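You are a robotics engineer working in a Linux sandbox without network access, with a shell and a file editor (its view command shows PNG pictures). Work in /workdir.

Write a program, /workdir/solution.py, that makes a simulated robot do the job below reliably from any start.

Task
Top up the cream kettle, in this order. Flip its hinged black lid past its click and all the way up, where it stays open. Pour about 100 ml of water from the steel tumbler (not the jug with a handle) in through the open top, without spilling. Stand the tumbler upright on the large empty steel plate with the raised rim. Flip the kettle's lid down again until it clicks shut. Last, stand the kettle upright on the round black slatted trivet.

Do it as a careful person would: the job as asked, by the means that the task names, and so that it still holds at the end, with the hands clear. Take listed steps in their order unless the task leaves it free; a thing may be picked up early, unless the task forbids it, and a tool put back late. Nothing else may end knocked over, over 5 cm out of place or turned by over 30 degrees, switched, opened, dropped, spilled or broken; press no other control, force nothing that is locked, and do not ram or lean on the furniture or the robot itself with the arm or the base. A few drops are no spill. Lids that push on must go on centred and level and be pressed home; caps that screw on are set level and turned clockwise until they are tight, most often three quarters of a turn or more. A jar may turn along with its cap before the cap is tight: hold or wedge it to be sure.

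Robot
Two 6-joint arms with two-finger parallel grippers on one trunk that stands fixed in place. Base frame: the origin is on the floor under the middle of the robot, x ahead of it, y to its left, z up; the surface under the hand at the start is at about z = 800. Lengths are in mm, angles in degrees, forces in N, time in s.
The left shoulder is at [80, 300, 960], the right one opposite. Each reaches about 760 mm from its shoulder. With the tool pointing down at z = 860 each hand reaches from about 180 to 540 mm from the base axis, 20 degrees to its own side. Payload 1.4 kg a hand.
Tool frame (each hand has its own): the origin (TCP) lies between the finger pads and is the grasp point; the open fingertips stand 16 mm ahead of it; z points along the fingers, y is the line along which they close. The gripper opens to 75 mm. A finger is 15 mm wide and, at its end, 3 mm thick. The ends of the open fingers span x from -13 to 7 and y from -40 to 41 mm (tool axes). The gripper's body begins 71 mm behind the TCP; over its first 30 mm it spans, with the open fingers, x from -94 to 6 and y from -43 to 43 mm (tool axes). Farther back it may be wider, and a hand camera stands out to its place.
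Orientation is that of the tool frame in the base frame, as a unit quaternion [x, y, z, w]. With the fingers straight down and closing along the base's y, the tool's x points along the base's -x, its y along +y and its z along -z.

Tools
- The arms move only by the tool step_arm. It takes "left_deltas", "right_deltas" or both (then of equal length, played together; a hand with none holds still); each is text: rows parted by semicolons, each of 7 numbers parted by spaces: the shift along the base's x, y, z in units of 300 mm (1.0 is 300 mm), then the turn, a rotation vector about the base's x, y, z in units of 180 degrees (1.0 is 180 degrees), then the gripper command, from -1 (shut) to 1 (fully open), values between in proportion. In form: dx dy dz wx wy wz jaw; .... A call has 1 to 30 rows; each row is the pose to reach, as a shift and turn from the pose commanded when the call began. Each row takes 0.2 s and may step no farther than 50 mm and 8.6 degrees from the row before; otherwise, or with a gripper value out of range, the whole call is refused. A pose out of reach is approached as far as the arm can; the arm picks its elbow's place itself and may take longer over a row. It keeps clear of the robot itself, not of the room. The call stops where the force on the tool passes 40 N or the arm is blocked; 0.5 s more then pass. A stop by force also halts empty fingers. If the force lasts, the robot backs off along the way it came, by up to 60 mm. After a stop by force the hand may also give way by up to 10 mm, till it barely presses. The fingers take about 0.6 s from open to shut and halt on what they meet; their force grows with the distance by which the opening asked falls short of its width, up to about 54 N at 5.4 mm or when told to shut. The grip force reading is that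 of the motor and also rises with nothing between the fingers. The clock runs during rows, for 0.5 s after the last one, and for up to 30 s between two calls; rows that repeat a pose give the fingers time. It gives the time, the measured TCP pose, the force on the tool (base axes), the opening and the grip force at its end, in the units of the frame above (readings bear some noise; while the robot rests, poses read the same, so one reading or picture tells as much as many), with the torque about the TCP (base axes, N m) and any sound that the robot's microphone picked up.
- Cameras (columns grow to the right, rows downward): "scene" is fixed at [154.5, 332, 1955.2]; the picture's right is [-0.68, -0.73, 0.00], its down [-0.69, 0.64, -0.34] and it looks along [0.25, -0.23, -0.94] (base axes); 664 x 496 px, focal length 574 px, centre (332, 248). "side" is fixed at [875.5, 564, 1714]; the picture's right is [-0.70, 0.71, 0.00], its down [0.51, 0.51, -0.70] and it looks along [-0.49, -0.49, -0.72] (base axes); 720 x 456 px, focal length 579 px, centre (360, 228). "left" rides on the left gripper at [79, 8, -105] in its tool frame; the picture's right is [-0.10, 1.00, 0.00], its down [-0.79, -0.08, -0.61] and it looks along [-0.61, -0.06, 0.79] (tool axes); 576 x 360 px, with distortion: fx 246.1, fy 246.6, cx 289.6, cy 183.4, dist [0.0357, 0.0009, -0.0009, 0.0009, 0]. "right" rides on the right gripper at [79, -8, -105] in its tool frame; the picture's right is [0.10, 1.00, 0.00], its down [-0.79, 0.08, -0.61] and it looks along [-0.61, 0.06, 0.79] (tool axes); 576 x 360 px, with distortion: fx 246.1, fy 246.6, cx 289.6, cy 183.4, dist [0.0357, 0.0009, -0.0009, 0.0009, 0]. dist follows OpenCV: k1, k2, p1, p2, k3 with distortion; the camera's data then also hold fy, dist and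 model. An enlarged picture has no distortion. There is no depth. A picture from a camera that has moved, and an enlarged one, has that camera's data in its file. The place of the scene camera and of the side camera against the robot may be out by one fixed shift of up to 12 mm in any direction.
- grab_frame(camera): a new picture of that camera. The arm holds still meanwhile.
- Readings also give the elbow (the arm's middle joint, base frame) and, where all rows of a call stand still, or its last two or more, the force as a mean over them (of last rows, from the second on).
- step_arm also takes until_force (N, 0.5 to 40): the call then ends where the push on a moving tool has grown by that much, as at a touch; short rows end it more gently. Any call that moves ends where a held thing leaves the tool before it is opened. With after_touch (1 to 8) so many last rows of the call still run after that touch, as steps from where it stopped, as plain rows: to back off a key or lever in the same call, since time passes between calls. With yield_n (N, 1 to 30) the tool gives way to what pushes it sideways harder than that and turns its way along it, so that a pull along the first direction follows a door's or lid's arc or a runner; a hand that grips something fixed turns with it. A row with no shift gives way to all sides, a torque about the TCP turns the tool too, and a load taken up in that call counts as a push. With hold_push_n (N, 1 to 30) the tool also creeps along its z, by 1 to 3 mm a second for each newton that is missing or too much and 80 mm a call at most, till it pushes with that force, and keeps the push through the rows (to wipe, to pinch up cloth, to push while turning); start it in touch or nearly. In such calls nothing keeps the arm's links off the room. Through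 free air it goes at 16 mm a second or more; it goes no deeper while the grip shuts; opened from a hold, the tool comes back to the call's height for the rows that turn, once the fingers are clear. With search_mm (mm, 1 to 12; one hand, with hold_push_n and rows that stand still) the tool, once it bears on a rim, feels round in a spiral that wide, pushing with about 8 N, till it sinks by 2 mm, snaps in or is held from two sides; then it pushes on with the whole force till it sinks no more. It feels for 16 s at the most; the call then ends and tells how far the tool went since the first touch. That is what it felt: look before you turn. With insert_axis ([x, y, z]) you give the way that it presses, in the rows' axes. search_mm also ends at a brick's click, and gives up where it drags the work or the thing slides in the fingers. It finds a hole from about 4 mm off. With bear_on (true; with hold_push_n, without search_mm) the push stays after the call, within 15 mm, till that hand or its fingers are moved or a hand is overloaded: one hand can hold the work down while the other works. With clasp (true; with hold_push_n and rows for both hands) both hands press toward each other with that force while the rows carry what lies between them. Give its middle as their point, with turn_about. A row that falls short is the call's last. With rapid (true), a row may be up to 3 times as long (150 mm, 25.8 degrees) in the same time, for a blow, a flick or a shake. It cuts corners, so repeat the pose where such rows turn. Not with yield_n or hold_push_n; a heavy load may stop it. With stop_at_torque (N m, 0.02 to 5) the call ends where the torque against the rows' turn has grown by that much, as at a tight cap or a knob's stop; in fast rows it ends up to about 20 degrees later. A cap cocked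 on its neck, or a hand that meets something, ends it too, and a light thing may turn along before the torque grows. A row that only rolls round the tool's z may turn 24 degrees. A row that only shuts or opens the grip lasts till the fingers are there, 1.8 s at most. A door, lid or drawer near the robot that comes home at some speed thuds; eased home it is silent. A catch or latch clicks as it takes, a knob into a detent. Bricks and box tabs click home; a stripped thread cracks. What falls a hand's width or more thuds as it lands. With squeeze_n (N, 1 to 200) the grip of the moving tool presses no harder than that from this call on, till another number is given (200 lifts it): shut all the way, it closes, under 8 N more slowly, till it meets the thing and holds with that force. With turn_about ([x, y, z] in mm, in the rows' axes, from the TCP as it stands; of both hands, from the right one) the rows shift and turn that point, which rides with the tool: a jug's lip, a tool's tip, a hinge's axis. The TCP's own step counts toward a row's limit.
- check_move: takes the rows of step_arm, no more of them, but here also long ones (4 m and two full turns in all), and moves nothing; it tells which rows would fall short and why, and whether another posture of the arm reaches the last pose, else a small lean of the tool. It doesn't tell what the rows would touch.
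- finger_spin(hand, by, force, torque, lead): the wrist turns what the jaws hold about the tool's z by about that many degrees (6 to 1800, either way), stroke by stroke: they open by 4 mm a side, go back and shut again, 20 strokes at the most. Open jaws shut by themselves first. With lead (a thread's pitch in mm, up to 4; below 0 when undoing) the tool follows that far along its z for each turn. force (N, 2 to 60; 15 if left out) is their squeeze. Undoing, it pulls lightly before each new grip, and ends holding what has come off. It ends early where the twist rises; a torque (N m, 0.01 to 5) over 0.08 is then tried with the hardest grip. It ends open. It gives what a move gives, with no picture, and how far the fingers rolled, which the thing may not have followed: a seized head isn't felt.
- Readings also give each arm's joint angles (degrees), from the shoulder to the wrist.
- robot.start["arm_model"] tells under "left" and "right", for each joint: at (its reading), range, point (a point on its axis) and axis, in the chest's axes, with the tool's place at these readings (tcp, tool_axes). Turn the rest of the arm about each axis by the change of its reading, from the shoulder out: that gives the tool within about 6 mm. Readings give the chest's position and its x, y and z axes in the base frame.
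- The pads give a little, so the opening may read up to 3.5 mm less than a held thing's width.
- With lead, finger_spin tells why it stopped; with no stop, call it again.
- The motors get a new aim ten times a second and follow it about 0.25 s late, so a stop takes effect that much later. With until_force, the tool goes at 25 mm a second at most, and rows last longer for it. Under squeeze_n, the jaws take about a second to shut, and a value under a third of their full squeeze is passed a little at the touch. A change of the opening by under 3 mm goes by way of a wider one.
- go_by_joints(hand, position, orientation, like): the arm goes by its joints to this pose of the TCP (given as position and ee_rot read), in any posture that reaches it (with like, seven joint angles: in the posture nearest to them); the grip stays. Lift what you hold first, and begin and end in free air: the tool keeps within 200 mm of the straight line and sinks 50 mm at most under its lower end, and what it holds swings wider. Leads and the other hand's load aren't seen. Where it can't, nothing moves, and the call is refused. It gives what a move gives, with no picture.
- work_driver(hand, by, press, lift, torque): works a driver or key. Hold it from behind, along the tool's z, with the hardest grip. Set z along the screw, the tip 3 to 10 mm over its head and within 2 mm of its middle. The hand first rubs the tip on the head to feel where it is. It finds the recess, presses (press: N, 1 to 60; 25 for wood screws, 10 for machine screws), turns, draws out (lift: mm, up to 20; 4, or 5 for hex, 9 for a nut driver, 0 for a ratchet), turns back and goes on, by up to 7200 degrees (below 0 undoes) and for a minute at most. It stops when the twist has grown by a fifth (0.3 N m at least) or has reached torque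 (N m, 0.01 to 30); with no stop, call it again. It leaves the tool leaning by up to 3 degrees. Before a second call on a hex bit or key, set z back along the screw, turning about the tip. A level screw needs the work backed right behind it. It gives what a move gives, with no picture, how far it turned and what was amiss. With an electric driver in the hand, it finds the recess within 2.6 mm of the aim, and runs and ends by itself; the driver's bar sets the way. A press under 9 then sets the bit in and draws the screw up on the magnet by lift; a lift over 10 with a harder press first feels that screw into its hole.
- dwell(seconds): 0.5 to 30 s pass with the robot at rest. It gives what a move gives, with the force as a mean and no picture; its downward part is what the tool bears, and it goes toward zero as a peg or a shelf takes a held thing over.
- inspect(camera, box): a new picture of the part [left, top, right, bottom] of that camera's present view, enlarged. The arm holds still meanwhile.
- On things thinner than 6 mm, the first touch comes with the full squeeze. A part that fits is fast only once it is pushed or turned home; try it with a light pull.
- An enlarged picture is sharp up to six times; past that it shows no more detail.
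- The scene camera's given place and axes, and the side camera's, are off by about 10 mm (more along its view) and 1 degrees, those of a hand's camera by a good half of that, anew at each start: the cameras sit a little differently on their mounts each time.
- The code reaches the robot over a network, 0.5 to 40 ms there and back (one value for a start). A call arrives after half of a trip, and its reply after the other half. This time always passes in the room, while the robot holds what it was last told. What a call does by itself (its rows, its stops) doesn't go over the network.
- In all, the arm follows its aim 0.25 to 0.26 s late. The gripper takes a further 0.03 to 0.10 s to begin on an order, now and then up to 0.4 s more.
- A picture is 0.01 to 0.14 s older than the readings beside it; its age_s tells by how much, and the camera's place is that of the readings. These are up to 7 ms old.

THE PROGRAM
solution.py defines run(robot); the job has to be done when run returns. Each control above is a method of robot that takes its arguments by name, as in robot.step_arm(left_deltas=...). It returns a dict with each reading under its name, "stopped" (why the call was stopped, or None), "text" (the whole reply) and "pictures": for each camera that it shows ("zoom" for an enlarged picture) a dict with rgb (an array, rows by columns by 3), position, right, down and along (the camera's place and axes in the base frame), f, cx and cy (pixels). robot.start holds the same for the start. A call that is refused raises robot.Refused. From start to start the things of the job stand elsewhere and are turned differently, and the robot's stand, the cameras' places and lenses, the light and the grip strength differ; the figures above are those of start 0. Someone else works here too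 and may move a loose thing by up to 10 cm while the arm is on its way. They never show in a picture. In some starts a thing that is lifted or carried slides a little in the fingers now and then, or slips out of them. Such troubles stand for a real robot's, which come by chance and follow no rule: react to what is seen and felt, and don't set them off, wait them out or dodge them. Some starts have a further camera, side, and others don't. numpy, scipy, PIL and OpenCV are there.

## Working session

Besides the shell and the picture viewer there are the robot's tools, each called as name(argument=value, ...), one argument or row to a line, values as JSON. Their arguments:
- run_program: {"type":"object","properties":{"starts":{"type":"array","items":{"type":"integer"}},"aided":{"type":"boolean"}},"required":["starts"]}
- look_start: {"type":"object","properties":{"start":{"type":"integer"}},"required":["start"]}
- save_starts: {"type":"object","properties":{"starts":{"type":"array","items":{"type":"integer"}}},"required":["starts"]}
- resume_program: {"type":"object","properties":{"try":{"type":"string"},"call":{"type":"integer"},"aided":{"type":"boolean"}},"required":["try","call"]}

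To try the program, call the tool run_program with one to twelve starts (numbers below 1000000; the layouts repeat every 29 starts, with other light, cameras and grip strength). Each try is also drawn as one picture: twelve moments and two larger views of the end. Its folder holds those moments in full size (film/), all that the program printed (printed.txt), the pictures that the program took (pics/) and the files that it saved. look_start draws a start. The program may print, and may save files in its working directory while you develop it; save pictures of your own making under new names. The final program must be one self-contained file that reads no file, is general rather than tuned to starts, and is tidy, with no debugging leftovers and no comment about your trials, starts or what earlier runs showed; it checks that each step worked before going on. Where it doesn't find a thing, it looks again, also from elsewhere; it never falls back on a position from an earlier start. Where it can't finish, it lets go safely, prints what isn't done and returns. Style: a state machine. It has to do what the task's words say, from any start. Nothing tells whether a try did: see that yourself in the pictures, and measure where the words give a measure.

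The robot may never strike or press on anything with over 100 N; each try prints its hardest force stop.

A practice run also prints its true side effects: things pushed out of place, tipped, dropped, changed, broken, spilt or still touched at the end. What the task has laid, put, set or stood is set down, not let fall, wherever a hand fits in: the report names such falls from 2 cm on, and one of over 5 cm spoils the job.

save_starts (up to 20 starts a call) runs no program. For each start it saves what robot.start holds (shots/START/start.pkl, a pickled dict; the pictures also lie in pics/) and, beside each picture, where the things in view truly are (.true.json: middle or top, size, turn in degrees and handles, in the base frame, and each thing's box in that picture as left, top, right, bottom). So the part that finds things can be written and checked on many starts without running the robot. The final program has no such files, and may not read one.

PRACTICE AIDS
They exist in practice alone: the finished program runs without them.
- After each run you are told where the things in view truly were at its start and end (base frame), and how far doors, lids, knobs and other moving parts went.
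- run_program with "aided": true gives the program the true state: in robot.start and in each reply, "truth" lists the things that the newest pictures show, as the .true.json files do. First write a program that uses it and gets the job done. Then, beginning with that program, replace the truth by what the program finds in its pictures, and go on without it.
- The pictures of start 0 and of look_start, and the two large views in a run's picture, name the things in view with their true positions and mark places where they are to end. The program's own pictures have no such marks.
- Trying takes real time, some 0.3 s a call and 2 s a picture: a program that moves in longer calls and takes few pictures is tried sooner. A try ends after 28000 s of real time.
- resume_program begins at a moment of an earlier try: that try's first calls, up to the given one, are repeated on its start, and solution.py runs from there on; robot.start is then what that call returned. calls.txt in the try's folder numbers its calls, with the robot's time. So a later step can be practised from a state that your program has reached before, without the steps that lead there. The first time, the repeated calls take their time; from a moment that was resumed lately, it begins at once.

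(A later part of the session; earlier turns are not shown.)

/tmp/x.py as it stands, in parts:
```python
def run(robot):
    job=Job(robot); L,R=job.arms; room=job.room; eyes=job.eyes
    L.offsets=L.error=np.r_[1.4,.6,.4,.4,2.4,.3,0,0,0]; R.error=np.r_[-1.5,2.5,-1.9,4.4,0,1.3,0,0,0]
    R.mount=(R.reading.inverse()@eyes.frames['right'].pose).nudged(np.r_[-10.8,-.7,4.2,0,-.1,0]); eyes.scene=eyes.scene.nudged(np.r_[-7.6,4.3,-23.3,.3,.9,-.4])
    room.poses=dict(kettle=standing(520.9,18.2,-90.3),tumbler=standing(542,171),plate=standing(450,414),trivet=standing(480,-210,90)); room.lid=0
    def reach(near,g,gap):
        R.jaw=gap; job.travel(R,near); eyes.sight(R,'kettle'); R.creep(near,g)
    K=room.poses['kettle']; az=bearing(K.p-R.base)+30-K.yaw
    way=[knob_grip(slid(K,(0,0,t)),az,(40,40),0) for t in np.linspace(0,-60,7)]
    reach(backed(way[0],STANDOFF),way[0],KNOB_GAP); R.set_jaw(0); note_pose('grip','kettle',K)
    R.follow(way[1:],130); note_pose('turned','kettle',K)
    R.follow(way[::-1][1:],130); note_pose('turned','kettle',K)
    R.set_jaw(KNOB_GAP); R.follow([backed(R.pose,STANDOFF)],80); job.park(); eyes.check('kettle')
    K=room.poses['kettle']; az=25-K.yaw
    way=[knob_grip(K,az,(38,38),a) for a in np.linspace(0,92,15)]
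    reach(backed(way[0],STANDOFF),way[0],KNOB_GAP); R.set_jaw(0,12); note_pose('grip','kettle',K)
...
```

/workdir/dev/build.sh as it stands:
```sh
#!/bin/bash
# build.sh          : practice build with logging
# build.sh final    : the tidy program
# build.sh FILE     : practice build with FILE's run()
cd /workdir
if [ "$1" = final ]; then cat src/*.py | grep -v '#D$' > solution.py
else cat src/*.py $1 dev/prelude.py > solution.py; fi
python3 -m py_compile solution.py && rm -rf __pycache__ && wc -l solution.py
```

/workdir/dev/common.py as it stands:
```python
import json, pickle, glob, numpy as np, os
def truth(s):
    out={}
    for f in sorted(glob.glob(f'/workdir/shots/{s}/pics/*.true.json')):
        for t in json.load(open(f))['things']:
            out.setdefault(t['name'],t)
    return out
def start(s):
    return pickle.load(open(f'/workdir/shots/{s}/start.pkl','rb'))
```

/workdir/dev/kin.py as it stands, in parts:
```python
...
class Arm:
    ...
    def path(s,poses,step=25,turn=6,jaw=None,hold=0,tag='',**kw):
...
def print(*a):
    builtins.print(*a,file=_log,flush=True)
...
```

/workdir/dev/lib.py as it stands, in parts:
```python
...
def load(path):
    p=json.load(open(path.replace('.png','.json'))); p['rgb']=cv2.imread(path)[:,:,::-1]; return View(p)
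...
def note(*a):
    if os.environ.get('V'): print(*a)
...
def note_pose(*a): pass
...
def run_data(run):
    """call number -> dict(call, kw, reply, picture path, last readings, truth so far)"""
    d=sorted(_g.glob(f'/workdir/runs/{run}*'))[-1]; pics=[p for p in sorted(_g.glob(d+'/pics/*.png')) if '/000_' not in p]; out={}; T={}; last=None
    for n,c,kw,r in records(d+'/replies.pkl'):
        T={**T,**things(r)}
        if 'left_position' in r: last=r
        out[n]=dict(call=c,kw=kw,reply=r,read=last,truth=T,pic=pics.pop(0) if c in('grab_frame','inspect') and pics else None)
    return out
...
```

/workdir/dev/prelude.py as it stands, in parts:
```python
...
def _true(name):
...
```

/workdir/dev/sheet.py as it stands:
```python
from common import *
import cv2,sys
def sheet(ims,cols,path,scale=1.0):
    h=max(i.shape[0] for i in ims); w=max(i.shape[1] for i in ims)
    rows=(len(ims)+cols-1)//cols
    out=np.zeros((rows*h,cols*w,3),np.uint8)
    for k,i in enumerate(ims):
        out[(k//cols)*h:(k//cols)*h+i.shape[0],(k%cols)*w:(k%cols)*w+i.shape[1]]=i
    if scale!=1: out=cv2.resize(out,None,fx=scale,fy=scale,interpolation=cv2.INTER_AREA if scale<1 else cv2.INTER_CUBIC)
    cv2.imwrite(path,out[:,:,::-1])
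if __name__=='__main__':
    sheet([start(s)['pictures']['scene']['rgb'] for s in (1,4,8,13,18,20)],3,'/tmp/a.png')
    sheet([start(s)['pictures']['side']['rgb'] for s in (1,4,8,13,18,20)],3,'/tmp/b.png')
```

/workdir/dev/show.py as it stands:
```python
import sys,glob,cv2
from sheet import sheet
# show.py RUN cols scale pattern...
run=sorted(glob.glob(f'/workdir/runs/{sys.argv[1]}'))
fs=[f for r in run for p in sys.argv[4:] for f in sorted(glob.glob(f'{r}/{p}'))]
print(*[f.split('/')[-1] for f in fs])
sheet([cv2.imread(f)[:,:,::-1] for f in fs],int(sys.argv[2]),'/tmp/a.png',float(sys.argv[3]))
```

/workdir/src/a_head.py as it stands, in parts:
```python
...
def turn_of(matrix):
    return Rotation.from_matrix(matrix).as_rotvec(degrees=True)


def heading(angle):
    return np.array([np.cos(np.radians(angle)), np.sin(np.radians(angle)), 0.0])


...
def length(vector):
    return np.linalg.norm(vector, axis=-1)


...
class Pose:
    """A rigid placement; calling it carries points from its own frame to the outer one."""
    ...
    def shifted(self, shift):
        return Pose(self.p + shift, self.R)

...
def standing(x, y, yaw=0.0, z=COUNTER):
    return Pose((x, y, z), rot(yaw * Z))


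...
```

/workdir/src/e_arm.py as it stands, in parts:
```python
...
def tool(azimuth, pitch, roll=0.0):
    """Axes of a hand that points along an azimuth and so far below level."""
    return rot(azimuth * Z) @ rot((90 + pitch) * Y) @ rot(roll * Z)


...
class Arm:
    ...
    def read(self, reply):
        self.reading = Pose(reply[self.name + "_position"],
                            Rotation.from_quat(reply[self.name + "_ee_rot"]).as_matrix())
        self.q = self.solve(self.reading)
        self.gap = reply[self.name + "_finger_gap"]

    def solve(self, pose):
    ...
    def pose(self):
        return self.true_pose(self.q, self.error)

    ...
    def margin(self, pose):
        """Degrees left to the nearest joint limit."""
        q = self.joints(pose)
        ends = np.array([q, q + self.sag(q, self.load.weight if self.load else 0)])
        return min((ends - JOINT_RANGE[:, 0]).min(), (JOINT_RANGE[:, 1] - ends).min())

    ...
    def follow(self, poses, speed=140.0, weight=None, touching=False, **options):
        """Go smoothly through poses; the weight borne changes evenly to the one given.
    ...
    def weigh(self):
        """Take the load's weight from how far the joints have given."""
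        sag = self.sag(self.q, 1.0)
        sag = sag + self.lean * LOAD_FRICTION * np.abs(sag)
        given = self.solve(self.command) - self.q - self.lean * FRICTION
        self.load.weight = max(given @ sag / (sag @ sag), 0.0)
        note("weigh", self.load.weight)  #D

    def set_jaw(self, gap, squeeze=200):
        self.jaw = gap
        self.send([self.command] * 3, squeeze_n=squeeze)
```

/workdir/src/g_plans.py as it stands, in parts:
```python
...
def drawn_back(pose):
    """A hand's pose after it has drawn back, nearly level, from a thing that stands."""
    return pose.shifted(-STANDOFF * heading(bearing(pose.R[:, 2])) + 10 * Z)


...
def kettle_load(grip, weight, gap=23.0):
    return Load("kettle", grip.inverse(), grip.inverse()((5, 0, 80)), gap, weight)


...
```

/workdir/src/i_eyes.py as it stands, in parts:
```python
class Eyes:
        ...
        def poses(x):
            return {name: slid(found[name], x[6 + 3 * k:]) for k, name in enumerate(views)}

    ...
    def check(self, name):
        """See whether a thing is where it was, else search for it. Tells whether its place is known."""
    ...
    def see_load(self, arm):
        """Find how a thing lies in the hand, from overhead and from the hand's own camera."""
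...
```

```bash
cd /workdir && cut -c1-190 runs/015_start24/log.txt; tail -5 runs/015_start24/printed.txt
```

```text
[4 59s]    mv r [ 497.4  -21.8 1072.9] e [ 0.8 -2.   1.8] [ 0.1 -0.4 -0.2] F [-8.2 -3.8 -5.7] gap 55.8 w 
[5 59s] sight right kettle [-0.2 -0.6 -0.3] [57.2]
[6 61s]    mv r [ 505.    -1.2 1052.7] e [-0.2  0.6 -1.7] [-0.2  0.4 -0.1] F [-5. -3. -4.] gap 55.8 w 
[7 62s]    mv r [ 514.8   14.3 1043.3] e [2.1 0.4 3.5] [ 0.3 -0.6 -0. ] F [-4.  -1.7 -1.7] gap 55.8 w 
[8 64s]    mv r [ 516.1   24.1 1026.3] e [-1.9 -1.1 -3. ] [-0.4  0.3  0.2] F [-4.4 -3.  -1.9] gap 55.8 w 
[9 65s]    mv r [ 516.5   24.8 1026.8] e [-1.6 -0.4 -2.5] [-0.3  0.3  0.4] F [-6.4 -3.7 -0.3] gap 22.8 w 
[9 65s] grip kettle [520.9  18.2 800.  -90.3   0. ] TRUE [520.   19.4 800.  -90.    0.    0.1]
[10 69s]    mv r [ 523.7   24.6 1026.8] e [-1.8  0.4 -2.5] [0.1 1.1 0.7] F [-5.7 -5.3 -3.8] gap 22.4 w 
[10 69s] turned kettle [520.9  18.2 800.  -90.3   0. ] TRUE [ 519.1   22.3  800.  -148.     0.    -0. ]
[11 72s]    mv r [ 520.    21.1 1027.2] e [ 2.  -4.1 -2.1] [-0.5  0.1 -2.1] F [-7.1 -2.5 -3.5] gap 22.4 w 
[11 72s] turned kettle [520.9  18.2 800.  -90.3   0. ] TRUE [522.2  17.3 800.  -92.    0.    0. ]
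[12 74s]    mv r [ 518.5   22.9 1028.7] e [ 0.5 -2.3 -0.6] [ 0.2  0.3 -1.1] F [-4.8 -2.2 -2.1] gap 55.8 w 
[13 76s]    mv r [ 499.   -17.3 1065.7] e [ 2.5  4.5 -4.7] [0.5 0.  0.3] F [5.7 3.3 2.5] gap 55.8 w 
[14 79s]    mv r [ 243.9 -301.6 1085.1] e [-1.1 -1.6  5.1] [-0.5 -0.6  0.3] F [0.4 2.  0.6] gap 55.8 w 
[15 79s] measure kettle [523.1  16.8 800.  -91.7   0. ] sup 0.9 share 1.0 TRUE [522.2  17.3 800.  -92.    0.   -0. ]
[16 84s]    mv r [ 471.4    3.8 1072. ] e [ 0.7 -1.6  3. ] [ 0.3 -0.  -0.5] F [-3.2 -3.5 -4.1] gap 55.8 w 
[17 84s] sight right kettle [-1.5 -0.2  0. ] [65.6]
[18 85s]    mv r [ 487.2   13.9 1052.1] e [-2.  -0.2 -1. ] [-0.4  0.1 -0.1] F [-4.2 -3.6 -2.1] gap 55.8 w 
[19 87s]    mv r [ 504.6   22.8 1039.4] e [-0.8  1.2  0.3] [ 0.  -0.2  0.1] F [-5.6 -3.8 -1.6] gap 55.8 w 
[20 88s]    mv r [ 518.3   26.9 1029.9] e [ 1.2 -0.2  0.8] [ 0.1 -0.   0.2] F [-4.8 -3.  -1.4] gap 55.8 w 
[21 92s]    mv r [ 522.    26.4 1032.2] e [ 5.  -0.7  3.1] [ 0.3 -0.6 -0.1] F [-1.3 -0.3  1.1] gap 21.8 w 
[21 92s] grip kettle [523.1  16.8 800.  -91.7   0. ] TRUE [521.3  17.7 800.  -91.    0.   -0. ]
[22 94s]    mv r [ 522.2   20.6 1042.3] e [ 5.4  2.3 -2.2] [ 0.  -1.3 -0.2] F [6.8 4.  1.2] gap 21.1 w 
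[22 94s] a bit kettle [523.1  16.8 800.  -91.7   0. ] TRUE [521.3  17.7 800.  -91.    0.    6.2]
[23 98s]    mv r [ 516.1  -73.5 1075.3] e [2.1 3.7 5.6] [-5.9 -0.5 -0.9] F [ 0.8 -0.4  3.1] gap 20.7 w  !! {'right hand out of reach, approached as far as the arm can': 'row 22 (row 22: join
[23 98s] open kettle [523.1  16.8 800.  -91.7   0. ] TRUE [520.6  17.4 800.  -91.    0.   80.8]
[24 100s]    mv r [ 513.8  -72.5 1072.4] e [-0.2  4.6  2.8] [-5.9 -0.1 -0.2] F [ 0.  -0.4  1.9] gap 55.4 w 
[24 100s] let go kettle [523.1  16.8 800.  -91.7   0. ] TRUE [520.6  17.4 800.  -91.    0.   82. ]
[25 101s]    mv r [ 508.6  -73.9 1063.8] e [31.9 59.3  7.1] [-0.6  1.3  0.9] F [ 3.8  1.6 -2.2] gap 55.4 w  !! {'right hand out of reach, approached as far as the arm can': 'row 2 (row 2: jo
[25 101s] back kettle [523.1  16.8 800.  -91.7   0. ] TRUE [520.6  17.4 800.  -91.    0.   82. ]
[26 106s]    mv r [ 244.9 -300.  1083.3] e [-0.1 -0.   3.3] [ 0.3 -0.   0.5] F [ 0.1 -0.6 -2. ] gap 55.4 w 
[27 106s] measure kettle [522.5  16.7 800.  -91.6   0. ] sup 0.87 share 1.0 TRUE [520.6  17.4 800.  -91.    0.   82. ]
[28 110s]    mv r [ 462.4 -109.8 1060.4] e [-4.5 -3.8  3.4] [-1.6  0.4 -0.4] F [-3.3 -1.6  1.2] gap 55.4 w  !! {'right hand out of reach, approached as far as the arm can': 'row 18 (row 18: 
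[29 110s] sight right kettle [-0.3 -6.4 -0.3] [67.]
[30 112s]    mv r [ 487.   -90.1 1063.8] e [ 1.3 -0.6 -0.1] [0.2 0.  0.1] F [-3.8 -0.9  1.8] gap 55.4 w 
[31 113s]    mv r [ 500.5  -74.9 1069.5] e [-1.6 -0.  -0.4] [-0.1  0.2 -0.1] F [-3.6 -1.8  1.2] gap 55.4 w 
[32 114s]    mv r [ 513.8  -64.4 1075.1] e [-0.   0.1  0.9] [ 0.1 -0.1  0.2] F [-6.7 -2.9  1.4] gap 55.4 w 
[33 118s]    mv r [ 514.1  -63.5 1074.8] e [0.3 1.  0.6] [ 0.1 -0.5  0.1] F [-1.1 -2.  -1.1] gap 23.1 w 
[33 118s] grip kettle [522.5  16.7 800.  -91.6   0. ] TRUE [520.9  17.4 800.  -91.    0.   81.7]
[34 124s]    mv r [ 517.6   30.5 1030. ] e [1.1 3.6 1. ] [ 1.3 -0.4 -0.5] F [-3.5 -3.9 -2.3] gap 23.1 w  !! {'heard': 'click'}
[34 124s] shut kettle [522.5  16.7 800.  -91.6   0. ] TRUE [521.8  16.7 800.  -92.    0.    0.6]
[35 125s]    mv r [ 517.7   30.8 1028.8] e [ 1.3  3.9 11.8] [ 1.5 -1.  -0.4] F [2.2 1.  5.9] gap 23.1 w 
[35 125s] shut kettle [522.5  16.7 800.  -91.6   0. ] TRUE [521.8  16.7 800.  -92.    0.   -0. ]
[36 127s]    mv r [ 518.4   30.1 1027.5] e [ 1.9  3.2 23.5] [ 2.2 -2.5 -0.6] F [-1.1  0.2  6.2] gap 23.1 w 
[36 127s] shut kettle [522.5  16.7 800.  -91.6   0. ] TRUE [521.2  17.  800.  -92.    0.   -0. ]
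[37 128s]    mv r [ 518.6   29.1 1029.4] e [2.2 2.2 0.3] [ 0.9 -0.9 -0.6] F [-3.4 -3.3 -2.5] gap 23.1 w 
[38 130s]    mv r [ 516.9   28.  1028.2] e [ 0.5  1.  -0.9] [ 0.4 -0.3 -0.6] F [-3.9 -3.3 -3.1] gap 56.1 w 
[39 132s]    mv r [ 472.2    5.8 1061.9] e [ 2.1 -0.7 -5.9] [-0.8  0.6 -0.2] F [3.4 0.3 0.2] gap 56.1 w 
[40 136s]    mv r [ 243.2 -299.3 1083.9] e [-1.8  0.7  3.9] [ 0.3 -0.2  0.4] F [ 1.2  2.1 -3.1] gap 56.1 w 
[41 136s] measure kettle [522.8  16.5 800.  -92.3   0. ] sup 0.87 share 1.0 TRUE [521.2  17.3 800.  -92.    0.   -0. ]
[42 139s]    mv r [ 485.8 -155.9  933.1] e [-1.6 -2.3  1.1] [ 0.3 -0.2 -0.8] F [-4.  -0.3  1.1] gap 56.1 w 
[43 139s] sight right kettle [-0.9  1.9  1. ] [70.6]
[44 141s]    mv r [ 501.1 -131.3  929.3] e [-0.2  0.3  1.3] [ 0.  -0.   0.4] F [-4.8 -1.6  0.5] gap 56.1 w 
[45 143s]    mv r [ 514.2 -113.1  924.7] e [ 0.7 -0.7  0.2] [-0.2 -0.1  0.5] F [-4.6 -0.8  1.3] gap 56.1 w 
[46 144s]    mv r [523.1 -98.8 922.2] e [ 1.  -0.2  0.2] [-0.1 -0.1 -0.4] F [-3.9 -1.3  0.6] gap 56.1 w 
[47 146s]    mv r [525.  -98.5 922.3] e [2.9 0.2 0.3] [-0.4 -1.2 -0.2] F [-2.9 -1.4  0.9] gap 22.4 w 
[47 146s] grip kettle [522.8  16.5 800.  -92.3   0. ] TRUE [525.8  16.  799.  -92.    1.   -0. ]
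[48 149s]    mv r [530.5 -91.2 980.1] e [ 8.4  7.5 23.1] [ 2.9 -3.8  1.2] F [  5.2   2.  -11. ] gap 21.8 w 10
[48 149s] weigh 6.24
[50 149s] see_load kettle [530.   26.6 850.4 -92.6   2.5] [ 0.8  7.3 -3.4 -5.   4.9 -1.5 -0.  -0.6  0.3] [37.7 31. ] TRUE [518.7  13.4 786.  -90.   22.   -0. ]
[50 149s] END cpu 2.41
    R.load=kettle_load(grip,0,R.gap); R.follow([g.shifted(35*Z)],45,weight=10); R.weigh(); eyes.see_load(R)
                                                                                           ~~~~~~~~~~~~~^^^
  File "solution.py", line 1208, in see_load
    raise Trouble(f"the {load.name} is not seen in the hand")
<run_path>.Trouble: the kettle is not seen in the hand
```

```bash
cd /workdir && python3 dev/show.py '015*' 3 0.9 'f043*' 'f050*'; for r in 005_start0 006_start14 007_start3; do echo == $r; grep -n -i -B1 -A14 'handle' runs/$r/solution.py | tail -40 | cut -c1-200; done | head -90; tail -25 runs/007_start3/printed.txt | cut -c1-220
```

```text
f043_sight0.png f050_load0.png f050_load1.png
== 005_start0
83-    l=T['kettle lid']; k=T['kettle']
84:    h=np.array(k['handles'][0]); kn=np.array(l['handles'][0])
85-    yaw=np.degrees(np.arctan2(-l['axis'][0],l['axis'][1]))
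86-    u=np.array([np.cos(np.radians(yaw)),np.sin(np.radians(yaw)),0])
87-    c=(np.array(l['pivot'])-58.5*u+h-122*u+np.array(k['centre'])-28*u)/3; c[2]=k['foot_top_z'][0]
88-    return c,yaw,u
89-def status(robot,names=('kettle lid','kettle'),r=None):
90-    T=truths(r or robot.grab_frame(camera='scene'))
91:    print('      TRUE',[{k:v for k,v in T[n].items() if k in('centre','now','yaw','tilt','foot_top_z') or k not in ('name','handles','moves','axis','pivot','shut_open','box','size')} for n in names
92-    return T
93-def run(robot):
94-    L=Arm(robot,'left'); A=Arm(robot,'right')
95-    T=truths(robot.start)
96-    c,yaw,u=kettle_frame(T)
97-    piv=c+58.5*u+199*Z; knob=c-16*u+222*Z; ax=np.cross(Z,u)
98-    A.go(A.cp+[0,0,90],A.cR,tag='up')
99-    A.joint([400,-300,1100],tool(0,40),jaw=45)
100-    R=tool(yaw+180,40); P=knob+R[:,2]*-8+Z*2
101-    pre=P-R[:,2]*40+Z*30
102-    print(ik('right',P,R),ik('right',pre,R))
103-    A.joint(pre,R); A.settle(pre,R,1)
104-    robot.grab_frame(camera='right')
105-    A.go(P,R,step=10); A.settle(P,R,2)
== 006_start14
83-    l=T['kettle lid']; k=T['kettle']
84:    h=np.array(k['handles'][0]); kn=np.array(l['handles'][0])
85-    yaw=np.degrees(np.arctan2(-l['axis'][0],l['axis'][1]))
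86-    u=np.array([np.cos(np.radians(yaw)),np.sin(np.radians(yaw)),0])
87-    c=(np.array(l['pivot'])-58.5*u+h-122*u+np.array(k['centre'])-28*u)/3; c[2]=k['foot_top_z'][0]
88-    return c,yaw,u
89-def status(robot,names=('kettle lid','kettle'),r=None):
90-    T=truths(r or robot.grab_frame(camera='scene'))
91:    print('      TRUE',[{k:v for k,v in T[n].items() if k in('centre','now','yaw','tilt','foot_top_z') or k not in ('name','handles','moves','axis','pivot','shut_open','box','size')} for n in names
92-    return T
93-def run(robot):
94-    L=Arm(robot,'left'); A=Arm(robot,'right')
95-    T=truths(robot.start)
96-    c,yaw,u=kettle_frame(T)
97-    A.go(A.cp+[0,0,90],A.cR,tag='up')
98-    if yaw<0: trials=[(10,15,5,935),(10,15,30,935),(45,15,8,935)]
99-    else: trials=[(90,15,8,935),(90,15,25,935)]
100-    for phi,dn,depth,z in trials:
101-        c,yaw,u=kettle_frame(T)
102-        bar=c+125*u; bar[2]=z
103-        R=tool(yaw+180+phi,dn); P=bar+R[:,2]*depth; pre=bar-R[:,2]*45
104-        print('TRIAL',phi,dn,depth,z,ik('right',P,R)[0].round(),ik('right',pre,R)[0].round())
105-        A.joint(pre+Z*20,R,jaw=50); A.go(pre,R)
== 007_start3
86-    l=T['kettle lid']; k=T['kettle']
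87:    h=np.array(k['handles'][0]); kn=np.array(l['handles'][0])
88-    yaw=np.degrees(np.arctan2(-l['axis'][0],l['axis'][1]))
89-    u=np.array([np.cos(np.radians(yaw)),np.sin(np.radians(yaw)),0])
90-    c=(np.array(l['pivot'])-58.5*u+h-122*u+np.array(k['centre'])-28*u)/3; c[2]=k['foot_top_z'][0]
91-    return c,yaw,u
92-def status(robot,names=('kettle lid','kettle'),r=None):
93-    T=truths(r or robot.grab_frame(camera='scene'))
94:    print('      TRUE',[{k:v for k,v in T[n].items() if k in('centre','now','yaw','tilt','foot_top_z') or k not in ('name','handles','moves','axis','pivot','shut_open','box','size')} for n in names
95-    return T
96-def run(robot):
97-    L=Arm(robot,'left'); A=Arm(robot,'right')
98-    T=truths(robot.start)
99-    A.go(A.cp+[0,0,90],A.cR)
100-    L.go(L.cp+[0,0,90],L.cR)
101-    rng=np.random.default_rng(0)
102-    for H in (L,A):
103-        H.joint([400,300*SIDE[H.hand],1100],tool(0,30))
104-        q0=ik(H.hand,H.cp,H.cR)[0]
105-        for i in range(30):
106-            H.go(*fk(H.hand,q0+rng.uniform(-1,1,6)*(8 if i<15 else 1.2)),hold=1)
107-    t=np.array(T['steel tumbler']['centre']); t[2]=800
108-    for dn,h,depth in ((30,45,0),(30,40,12)):
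```

View /tmp/a.png

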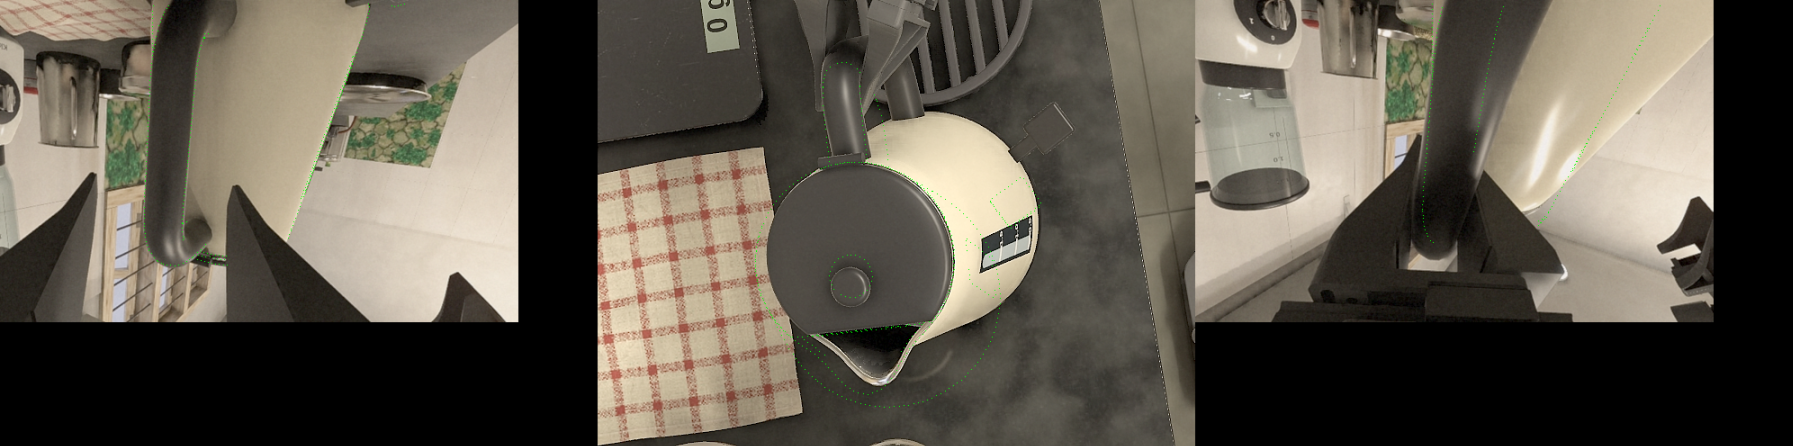

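```bash
cd /workdir && sed -n 105,125p runs/006_start14/solution.py | cut -c1-200; for r in 006_start5 006_start14; do grep -E 'TRIAL|TRUE|lift|up' runs/$r/printed.txt | cut -c1-190; done; sed -n 108,140p runs/005_start0/solution.py | cut -c1-160| tail -16; tail -22 runs/005_start0/printed.txt | cut -c1-190
```

```text
        A.joint(pre+Z*20,R,jaw=50); A.go(pre,R)
        A.go(P,R,step=10); A.settle(P,R,1)
        robot.grab_frame(camera='right')
        A.grip(0)
        p0=A.cp.copy()
        for dz in (15,30,50,80):
            status(robot,['kettle'],r=A.go(p0+Z*dz,A.cR,step=6,hold=3,tag=f'dz{dz}'))
        zoom(robot,'side',bar,200); robot.grab_frame(camera='right')
        status(robot,['kettle'],r=robot.dwell(seconds=5))
        for dz in (60,30,0):
            status(robot,['kettle'],r=A.go(p0+Z*dz,A.cR,step=6,hold=3,tag=f'dz{dz}'))
        A.grip(50); T=status(robot,['kettle'])
        A.go(pre,R)
    status(robot,r=zoom(robot,'side',knob,120))
    off=A.cp-knob
    for a in (4,8,12,16,20,30,45,60,75,84):
        r=A.go(piv+rot(ax,a)@(knob-piv)+off,A.cR,step=5,tag=f'a={a}')
        status(robot,r=r)
        status(robot,r=zoom(robot,'side',knob,120))
    A.grip(45)
    status(robot,r=zoom(robot,'side',knob,120))
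    A.go(A.cp-R[:,2]*50,A.cR)
    status(robot,r=zoom(robot,'side',knob,120))
    zoom(robot,'scene',knob,120)
```

```bash
cd /workdir && ls runs/006_start5; for r in 006_start5 006_start14; do cat runs/$r/log.txt 2>/dev/null | grep -E 'TRIAL|TRUE|dz(50|80)' | cut -c1-150; done
```

```text
calls.txt
film
film.png
log.txt
pics
printed.txt
solution.py
TRIAL 90 15 8 935 [  8.  15. 123.  -3. -69. -43.] [ -0.  14. 117.  24. -73. -64.]
      TRUE [{'centre': [507.0, -119.0, 898.0], 'yaw': 166.0, 'tilt': 1, 'foot_top_z': [799.0, 998.0]}]
      TRUE [{'centre': [499.0, -120.0, 899.0], 'yaw': 166.0, 'tilt': 1, 'foot_top_z': [799.0, 999.0]}]
dz50 t=15.8 r p=[ 414.5 -106.4  945.6] e=[ -8.   -7.1 -32.8] er=[-2.7  5.6 -1.4] F=[ 0.8 -0.  -9.6] T=[0.32 0.02 0.27] gap=22.8 g=57.1
      TRUE [{'centre': [492.0, -121.0, 905.0], 'yaw': 166.0, 'tilt': 4, 'foot_top_z': [798.0, 1011.0]}]
dz80 t=17.9 r p=[ 407.5 -107.6  962.4] e=[-15.   -8.3 -46. ] er=[-3.9 10.9 -2.4] F=[  0.5  -0.1 -11. ] T=[0.32 0.35 0.14] gap=22.8 g=57.2
      TRUE [{'centre': [480.0, -125.0, 913.0], 'yaw': 165.0, 'tilt': 9, 'foot_top_z': [795.0, 1032.0]}]
      TRUE [{'centre': [480.0, -125.0, 913.0], 'yaw': 165.0, 'tilt': 10, 'foot_top_z': [795.0, 1032.0]}]
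      TRUE [{'centre': [482.0, -124.0, 912.0], 'yaw': 165.0, 'tilt': 8, 'foot_top_z': [796.0, 1028.0]}]
      TRUE [{'centre': [492.0, -121.0, 904.0], 'yaw': 166.0, 'tilt': 3, 'foot_top_z': [798.0, 1009.0]}]
      TRUE [{'centre': [499.0, -117.0, 898.0], 'yaw': 166.0, 'tilt': 0, 'foot_top_z': [800.0, 996.0]}]
      TRUE [{'centre': [499.0, -117.0, 898.0], 'yaw': 166.0, 'tilt': 0, 'foot_top_z': [800.0, 996.0]}]
TRIAL 90 15 25 935 [ 15.  12. 134. -27. -58. -25.] [  4.   3. 135.  -7. -67. -39.]
      TRUE [{'centre': [486.0, -103.0, 898.0], 'yaw': 157.0, 'tilt': 0, 'foot_top_z': [800.0, 996.0]}]
      TRUE [{'centre': [480.0, -104.0, 901.0], 'yaw': 157.0, 'tilt': 2, 'foot_top_z': [799.0, 1003.0]}]
dz50 t=44.4 r p=[399.8 -74.8 941.8] e=[-11.6  -9.  -39. ] er=[-3.2  7.8 -1.9] F=[ 0.5 -0.4 -9.6] T=[0.36 0.02 0.15] gap=22.8 g=57.1
      TRUE [{'centre': [471.0, -106.0, 906.0], 'yaw': 157.0, 'tilt': 5, 'foot_top_z': [797.0, 1015.0]}]
dz80 t=46.5 r p=[391.7 -75.9 957.1] e=[-19.7 -10.1 -53.7] er=[-4.1 12.8 -2.3] F=[ -0.6  -0.3 -11.8] T=[0.37 0.32 0.11] gap=22.8 g=56.6
      TRUE [{'centre': [459.0, -108.0, 914.0], 'yaw': 156.0, 'tilt': 10, 'foot_top_z': [794.0, 1034.0]}]
      TRUE [{'centre': [459.0, -108.0, 914.0], 'yaw': 156.0, 'tilt': 11, 'foot_top_z': [793.0, 1035.0]}]
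      TRUE [{'centre': [460.0, -108.0, 912.0], 'yaw': 156.0, 'tilt': 9, 'foot_top_z': [794.0, 1030.0]}]
      TRUE [{'centre': [473.0, -103.0, 905.0], 'yaw': 157.0, 'tilt': 4, 'foot_top_z': [797.0, 1012.0]}]
      TRUE [{'centre': [482.0, -100.0, 898.0], 'yaw': 158.0, 'tilt': 0, 'foot_top_z': [800.0, 996.0]}]
      TRUE [{'centre': [482.0, -99.0, 898.0], 'yaw': 157.0, 'tilt': 0, 'foot_top_z': [800.0, 996.0]}]
TRIAL 90 15 8 935 [ 50.  37.  97. -25.  38.  12.] [ 54.  29. 107. -25.  42.  14.]
      TRUE [{'centre': [580.0, 140.0, 901.0], 'yaw': 84.0, 'tilt': 41, 'foot_top_z': [746.0, 1057.0]}]
      TRUE [{'centre': [579.0, 140.0, 902.0], 'yaw': 83.0, 'tilt': 41, 'foot_top_z': [747.0, 1056.0]}]
dz50 t=17.4 r p=[509.7  77.  951.6] e=[ -2.6  -0.8 -12.7] er=[-1.2  0.6  0.2] F=[-0.4 -0.1 -3.1] T=[-0.03 -0.05 -0.02] gap=0.0 g=37.6
      TRUE [{'centre': [579.0, 140.0, 902.0], 'yaw': 83.0, 'tilt': 41, 'foot_top_z': [747.0, 1056.0]}]
dz80 t=19.5 r p=[511.5  77.4 982.4] e=[ -0.8  -0.4 -11.9] er=[-1.2  0.6  0.2] F=[ 0.7  1.1 -2.9] T=[-0.01 -0.08 -0.04] gap=0.0 g=37.7
      TRUE [{'centre': [579.0, 140.0, 902.0], 'yaw': 83.0, 'tilt': 41, 'foot_top_z': [747.0, 1056.0]}]
      TRUE [{'centre': [579.0, 140.0, 902.0], 'yaw': 83.0, 'tilt': 41, 'foot_top_z': [747.0, 1056.0]}]
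      TRUE [{'centre': [579.0, 140.0, 902.0], 'yaw': 83.0, 'tilt': 41, 'foot_top_z': [747.0, 1056.0]}]
      TRUE [{'centre': [579.0, 140.0, 902.0], 'yaw': 83.0, 'tilt': 41, 'foot_top_z': [747.0, 1056.0]}]
      TRUE [{'centre': [583.0, 141.0, 901.0], 'yaw': 84.0, 'tilt': 41, 'foot_top_z': [746.0, 1057.0]}]
      TRUE [{'centre': [582.0, 141.0, 901.0], 'yaw': 86.0, 'tilt': 41, 'foot_top_z': [746.0, 1057.0]}]
TRIAL 90 15 25 935 [54. 82. 14. 27. 61. 29.] [59. 79. 14. 35. 65. 35.]
      TRUE [{'centre': [581.0, 141.0, 902.0], 'yaw': 84.0, 'tilt': 41, 'foot_top_z': [747.0, 1056.0]}]
      TRUE [{'centre': [581.0, 141.0, 902.0], 'yaw': 84.0, 'tilt': 41, 'foot_top_z': [747.0, 1056.0]}]
dz50 t=46.6 r p=[520.4 163.  959.5] e=[-214.7 -161.8    1.8] er=[ 1.  -1.6  0.9] F=[ 1.1  1.3 -0.7] T=[-0.02 -0.06 -0.06] gap=0.0 g=26.2
      TRUE [{'centre': [581.0, 141.0, 902.0], 'yaw': 84.0, 'tilt': 41, 'foot_top_z': [747.0, 1056.0]}]
dz80 t=47.7 r p=[520.2 161.7 983.8] e=[-214.9 -163.1   -3.9] er=[ 2.4 -2.8  0.9] F=[-3.8 -3.2  2.1] T=[ 0.12 -0.1  -0.03] gap=0.0 g=25.9
      TRUE [{'centre': [581.0, 141.0, 902.0], 'yaw': 84.0, 'tilt': 41, 'foot_top_z': [747.0, 1056.0]}]
      TRUE [{'centre': [581.0, 141.0, 902.0], 'yaw': 84.0, 'tilt': 41, 'foot_top_z': [747.0, 1056.0]}]
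      TRUE [{'centre': [581.0, 141.0, 902.0], 'yaw': 84.0, 'tilt': 41, 'foot_top_z': [747.0, 1056.0]}]
      TRUE [{'centre': [581.0, 141.0, 902.0], 'yaw': 84.0, 'tilt': 41, 'foot_top_z': [747.0, 1056.0]}]
      TRUE [{'centre': [581.0, 141.0, 902.0], 'yaw': 84.0, 'tilt': 41, 'foot_top_z': [747.0, 1056.0]}]
      TRUE [{'centre': [552.0, 68.0, 898.0], 'yaw': 87.0, 'tilt': 0, 'foot_top_z': [800.0, 996.0]}]
```

```bash
cd /workdir && python3 - <<'E'
s=open('/tmp/x.py').read()
i=s.index("    K=room.poses['kettle']; az=bearing"); j=s.index('_E=Eyes')
s=s[:i]+'''    for az,pitch,depth,z in ((100,12,10,115),(120,12,12,115),(135,12,22,115),(165,12,32,120),(120,24,10,105)):
        K=room.poses['kettle']; grip=Pose(123.5*X+z*Z+depth*heading(az),tool(az,pitch)); g=K@grip; note('TRIAL',az,pitch,depth,z,R.margin(g),R.margin(drawn_back(g)))
        reach(drawn_back(g),g,50); R.set_jaw(0); note_pose('grip','kettle',K)
        R.load=kettle_load(grip,0,R.gap); R.follow([g.shifted(25*Z)],45,weight=10); R.weigh(); note_pose('up','kettle',R.pose@R.load.pose)
        R.follow([g.shifted(35*Z)],45); R.weigh(); note_pose('up','kettle',R.pose@R.load.pose)
        R.read(robot.dwell(seconds=5)); note_pose('later','kettle',R.pose@R.load.pose)
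        try: eyes.see_load(R)
        except Trouble: pass
        R.follow([g],30); R.follow([g],30,weight=0,touching=True); R.follow([g],30); R.load=None; R.set_jaw(50); R.follow([drawn_back(g)],70)
        t=_true('kettle'); room.poses['kettle']=standing(t[0],t[1],t[3]); eyes.check('kettle')
'''+s[j:]
open('/tmp/x.py','w').write(s)
E
dev/build.sh /tmp/x.py
```

```text
1487 solution.py
```

resume_program(
  try="011_start24",
  call=29,
  aided=true,
)

```text
start 24: the program crashed; ended at 68 s after 10 calls; force stops 0; side effects: kettle is still touched; picture: runs/016_start24/film.png
truly, at the start (base frame, mm): kettle lid middle [521.0, 17.0, 999.0], turned to -0.0 degrees (shut 0.0, open 82.0); steel tumbler middle [542.0, 171.0, 848.0], turned -22.0 degrees; kettle middle [520.0, -11.0, 898.0], turned -90.0 degrees; rimmed steel plate middle [450.0, 414.0, 811.0], turned -87.0 degrees; trivet middle [480.0, -210.0, 809.0], turned -90.0 degrees; kitchen scale tare button middle [629.0, -270.0, 819.0], slid to -0.0 (shut 0.0, open 2.0); spoon middle [632.0, 345.0, 809.0], turned -88.0 degrees; kettle switch middle [423.0, -35.0, 822.0], turned to -0.0 degrees (shut 0.0, open 14.0); school tiffin box lid middle [685.0, 175.0, 852.0], turned -90.0 degrees; school tiffin box middle [685.0, 175.0, 828.0], turned -90.0 degrees; kitchen scale middle [715.0, -215.0, 809.0], turned -90.0 degrees; noodle saucepan middle [699.0, 432.0, 846.0], turned -87.0 degrees; fork middle [748.0, 315.0, 811.0], turned -90.0 degrees; masala cup middle [805.0, 375.0, 811.0], turned -90.0 degrees; checked dish cloth middle [714.0, -7.0, 802.0], its own corners [[610.0, 95.0, 804.0], [612.0, -111.0, 801.0], [819.0, -107.0, 801.0], [815.0, 95.0, 801.0]], 100%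 lying open
truly, at the end (base frame, mm): kettle lid middle [522.0, 7.0, 1004.0], turned to -0.0 degrees (shut 0.0, open 82.0); steel tumbler middle [542.0, 171.0, 848.0], turned -22.0 degrees; kettle middle [513.0, -17.0, 902.0], turned -91.0 degrees; rimmed steel plate middle [450.0, 414.0, 811.0], turned -87.0 degrees; trivet middle [480.0, -210.0, 809.0], turned -90.0 degrees; kettle switch middle [411.0, -37.0, 833.0], turned to 0.0 degrees (shut 0.0, open 14.0); kitchen scale tare button middle [629.0, -270.0, 819.0], slid to -0.0 (shut 0.0, open 2.0); kitchen scale middle [715.0, -215.0, 809.0], turned -90.0 degrees; checked dish cloth middle [714.0, -7.0, 802.0], its own corners [[610.0, 95.0, 804.0], [612.0, -111.0, 801.0], [819.0, -107.0, 801.0], [815.0, 95.0, 801.0]], 100% lying open; school tiffin box lid middle [685.0, 175.0, 852.0], turned -90.0 degrees; school tiffin box middle [685.0, 175.0, 828.0], turned -90.0 degrees; blender speed dial middle [842.0, 25.0, 885.0], turned to 0.0 degrees (shut 0.0, open 120.0); kettle base middle [935.0, -177.0, 811.0], turned -90.0 degrees; blender middle [935.0, 25.0, 875.0], turned -90.0 degrees; blender jug middle [935.0, 0.0, 1053.0], turned -90.0 degrees; spoon middle [632.0, 345.0, 809.0], turned -88.0 degrees
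truly, parts that move: kettle lid turns from 0 (shut) to 82 (open) degrees: -0 at the start, -0 to -0 on the way, -0 at the end; kitchen scale tare button slides from 0 (shut) to 2 (open) mm: -0 at the start, -0 to -0 on the way, -0 at the end; kettle switch turns from 0 (shut) to 14 (open) degrees: -0 at the start, -0 to -0 on the way, 0 at the end; blender speed dial turns from 0 (shut) to 120 (open) degrees: 0 at the start, 0 to 0 on the way, 0 at the end
Traceback (most recent call last):
  File "solution.py", line 1486, in run
    try: _run(_Robot(robot))
         ~~~~^^^^^^^^^^^^^^^
  File "solution.py", line 1431, in run
    R.load=kettle_load(grip,0,R.gap); R.follow([g.shifted(25*Z)],45,weight=10); R.weigh(); note_pose('up','kettle',R.pose@R.load.pose)
                                      ~~~~~~~~^^^^^^^^^^^^^^^^^^^^^^^^^^^^^^^^
  File "solution.py", line 651, in follow
    return self.send(orders[1:] + orders[-1:], **options)
           ~~~~~~~~~^^^^^^^^^^^^^^^^^^^^^^^^^^^^^^^^^^^^^
  File "solution.py", line 667, in send
    raise Trouble(f"the {self.name} arm was stopped: {reply['stopped']}")
<run_path>.Trouble: the right arm was stopped: stopped in row 13 (right hand): the arm was blocked; the commanded pose is now the measured one
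```

```bash
cd /workdir && grep -v 'gap [45]' runs/016_start24/log.txt | cut -c1-170
```

```text
[3 55s] TRIAL 100 12 10 115 32.64 28.92
[5 58s] sight right kettle [-3.4 -3.7  1.2] [55.1]
[9 64s]    mv r [ 529.6 -105.7  912.4] e [-0.5 -2.1 -2.6] [-1.9  0.3  0.3] F [-3.  -0.5  0.7] gap 21.1 w 
[9 64s] grip kettle [520.9  18.2 800.  -90.3   0. ] TRUE [522.9  17.4 797.  -91.    2.   -0. ]
[10 68s]    mv r [ 522.6 -110.4  914.7] e [ -7.5  -6.8 -25.3] [-1.6  4.7 -0.7] F [-3.2 -2.  -1.2] gap 21.4 w 10 !! {'stopped': 'stopped in row 13 (right hand): the arm wa
[10 68s] END cpu 0.39
```

```bash
cd /workdir && python3 - <<'E'
import sys; sys.path.insert(0,'dev')
from lib import *
for r,n in (('016',10),('015',48)):
    D=run_data(r); d=D[n]
    rows=np.array([[float(x) for x in r.split()] for r in d['kw']['right_deltas'].split(';')])
    print(np.c_[rows[:,:3]*300,length(rows[:,:3])*300,rows[:,3:6]*180][::2]); print(d['reply']['text'][:700])
    print(D[n-1]['reply']['right_position'],D[n-1]['reply']['time'])
E
```

```text
[[  2.5   2.   11.1  11.6   1.6  -1.6  -0. ]
 [  6.5   5.9  37.3  38.3   5.1  -4.9  -0.1]
 [  9.2   9.2  63.3  64.6   8.5  -7.9   0. ]
 [ 10.8  11.8  90.6  92.   12.  -10.9   0.2]
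 [ 11.2  13.7 117.5 118.8  15.4 -14.    0.5]
 [ 10.6  14.9 142.2 143.4  18.6 -17.    0.8]
 [ 10.1  15.2 153.2 154.3  20.1 -18.5   1.1]]
time: 68.0
left_position: [244.9, 303.5, 1084.5]
left_ee_rot: [0.0, 0.9, 0.015, 0.435]
left_force: [-0.4, -0.1, -0.1]
left_torque: [-0.04, -0.03, -0.01]
left_finger_gap: 75.1
left_gripper_force: 0.0
left_joint angles: [1.1, -50.8, 0.0, 120.5, 58.8, 92.4, -0.1]
left_elbow: [-125.0, 303.1, 1127.0]
right_position: [514.4, -103.2, 939.9]
right_ee_rot: [-0.076, 0.774, 0.056, 0.626]
right_force: [-3.2, -2.0, -1.2]
right_torque: [-0.35, -0.3, 0.04]
right_finger_gap: 21.4
right_gripper_force: 54.1
right_joint angles: [29.0, 16.9, 0.0, 131.8, -46.1, 107.9, 3.4]
right_elbow: [144.9, -253.0, 1213.0]
right joints allow a turn about the tool's z of: [110.0, -120.0]
chest position: [0.1, 0.1, 960.0]
chest
[520.3, -98.8, 938.8] 64.3
[[  1.4   1.3   8.3   8.5   0.6  -1.    0.3]
 [  3.5   4.   30.   30.5   1.8  -3.3   1. ]
 [  4.7   6.7  52.8  53.4   3.1  -5.4   1.9]
 [  5.    9.   76.5  77.2   4.3  -7.5   2.8]
 [  4.7  11.   99.2 100.    5.4  -9.6   3.6]
 [  4.1  12.8 119.2 119.9   6.5 -11.9   4.5]
 [  3.8  13.8 127.5 128.3   7.  -13.    4.9]]
time: 148.7
left_position: [245.0, 303.6, 1084.3]
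left_ee_rot: [0.0, 0.9, 0.014, 0.436]
left_force: [0.7, -0.3, 0.9]
left_torque: [0.0, 0.0, 0.0]
left_finger_gap: 75.1
left_gripper_force: 0.0
left_joint angles: [1.0, -50.9, 0.0, 120.6, 58.7, 92.2, -0.2]
left_elbow: [-124.8, 303.0, 1125.9]
right_position: [522.7, -85.0, 1001.6]
right_ee_rot: [-0.422, 0.653, 0.276, 0.564]
right_force: [5.2, 2.0, -11.0]
right_torque: [-0.37, -0.5, -0.18]
right_finger_gap: 21.8
right_gripper_force: 54.0
right_joint angles: [12.8, 15.9, 0.0, 114.3, -22.9, 45.2, -19.1]
right_elbow: [150.0, -279.0, 1214.0]
right joints allow a turn about the tool's z of: [130.0, -100.0]
chest position: [0.2, 0.1, 960.0]
chest axes:
[519.4, -92.0, 944.1] 145.5
```

```bash
cd /workdir && python3 - <<'E'
s=open('/tmp/x.py').read()
i=s.index("        R.load=kettle_load"); j=s.index("        t=_true")
s=s[:i]+'''        R.load=kettle_load(grip,0,R.gap)
        def rep(tag): note_pose(tag,'kettle',R.pose@R.load.pose,'lag',length(R.command.p-R.reading.p),length(turn_of(R.command.R@R.reading.R.T)),R.solve(R.command)-R.q)
        try:
            for w,h in ((3,3),(6,6),(8,10),(9,15),(10,25),(10,40)):
                R.follow([g.shifted(h*Z)],45,weight=w,touching=True); rep('up')
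            R.read(robot.dwell(seconds=5)); rep('later')
            for w,h in ((9,10),(6,0),(3,0),(0,0)): R.follow([g.shifted(h*Z)],45,weight=w,touching=True); rep('down')
        except Trouble as e: note(e)
        R.load=None; R.follow([g],30); R.set_jaw(50); R.follow([drawn_back(g)],70)
'''+s[j:]
s=s.replace('((100,12,10,115),(120,12,12,115),(135,12,22,115),(165,12,32,120),(120,24,10,105))','((100,12,10,115),(125,12,14,115),(165,12,32,120))')
open('/tmp/x.py','w').write(s)
E
dev/build.sh /tmp/x.py
```

```text
1490 solution.py
```

resume_program(
  try="011_start24",
  call=29,
  aided=true,
)

```text
start 24: the program ran to its end; ended at 128 s after 50 calls; force stops 0; side effects: none; picture: runs/017_start24/film.png
truly, at the start (base frame, mm): kettle lid middle [521.0, 17.0, 999.0], turned to -0.0 degrees (shut 0.0, open 82.0); steel tumbler middle [542.0, 171.0, 848.0], turned -22.0 degrees; kettle middle [520.0, -11.0, 898.0], turned -90.0 degrees; rimmed steel plate middle [450.0, 414.0, 811.0], turned -87.0 degrees; trivet middle [480.0, -210.0, 809.0], turned -90.0 degrees; kitchen scale tare button middle [629.0, -270.0, 819.0], slid to -0.0 (shut 0.0, open 2.0); spoon middle [632.0, 345.0, 809.0], turned -88.0 degrees; kettle switch middle [423.0, -35.0, 822.0], turned to -0.0 degrees (shut 0.0, open 14.0); school tiffin box lid middle [685.0, 175.0, 852.0], turned -90.0 degrees; school tiffin box middle [685.0, 175.0, 828.0], turned -90.0 degrees; kitchen scale middle [715.0, -215.0, 809.0], turned -90.0 degrees; noodle saucepan middle [699.0, 432.0, 846.0], turned -87.0 degrees; fork middle [748.0, 315.0, 811.0], turned -90.0 degrees; masala cup middle [805.0, 375.0, 811.0], turned -90.0 degrees; checked dish cloth middle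 [714.0, -7.0, 802.0], its own corners [[610.0, 95.0, 804.0], [612.0, -111.0, 801.0], [819.0, -107.0, 801.0], [815.0, 95.0, 801.0]], 100% lying open
truly, at the end (base frame, mm): kettle lid middle [542.0, 10.0, 999.0], turned to -0.0 degrees (shut 0.0, open 82.0); steel tumbler middle [542.0, 171.0, 848.0], turned -22.0 degrees; kettle middle [536.0, -18.0, 898.0], turned -101.0 degrees; rimmed steel plate middle [450.0, 414.0, 811.0], turned -87.0 degrees; trivet middle [480.0, -210.0, 809.0], turned -90.0 degrees; kettle switch middle [436.0, -23.0, 822.0], turned to 0.0 degrees (shut 0.0, open 14.0); kitchen scale tare button middle [629.0, -270.0, 819.0], slid to -0.0 (shut 0.0, open 2.0); kitchen scale middle [715.0, -215.0, 809.0], turned -90.0 degrees; checked dish cloth middle [715.0, -6.0, 801.0], its own corners [[611.0, 95.0, 804.0], [612.0, -109.0, 801.0], [819.0, -109.0, 801.0], [815.0, 99.0, 801.0]], 99% lying open; school tiffin box lid middle [685.0, 175.0, 852.0], turned -90.0 degrees; blender speed dial middle [842.0, 25.0, 885.0], turned to 0.0 degrees (shut 0.0, open 120.0); school tiffin box middle [685.0, 175.0, 828.0], turned -90.0 degrees; kettle base middle [935.0, -177.0, 811.0], turned -90.0 degrees
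truly, parts that move: kettle lid turns from 0 (shut) to 82 (open) degrees: -0 at the start, -0 to -0 on the way, -0 at the end; kitchen scale tare button slides from 0 (shut) to 2 (open) mm: -0 at the start, -0 to -0 on the way, -0 at the end; kettle switch turns from 0 (shut) to 14 (open) degrees: -0 at the start, -0 to -0 on the way, 0 at the end; blender speed dial turns from 0 (shut) to 120 (open) degrees: 0 at the start, 0 to 0 on the way, 0 at the end
```

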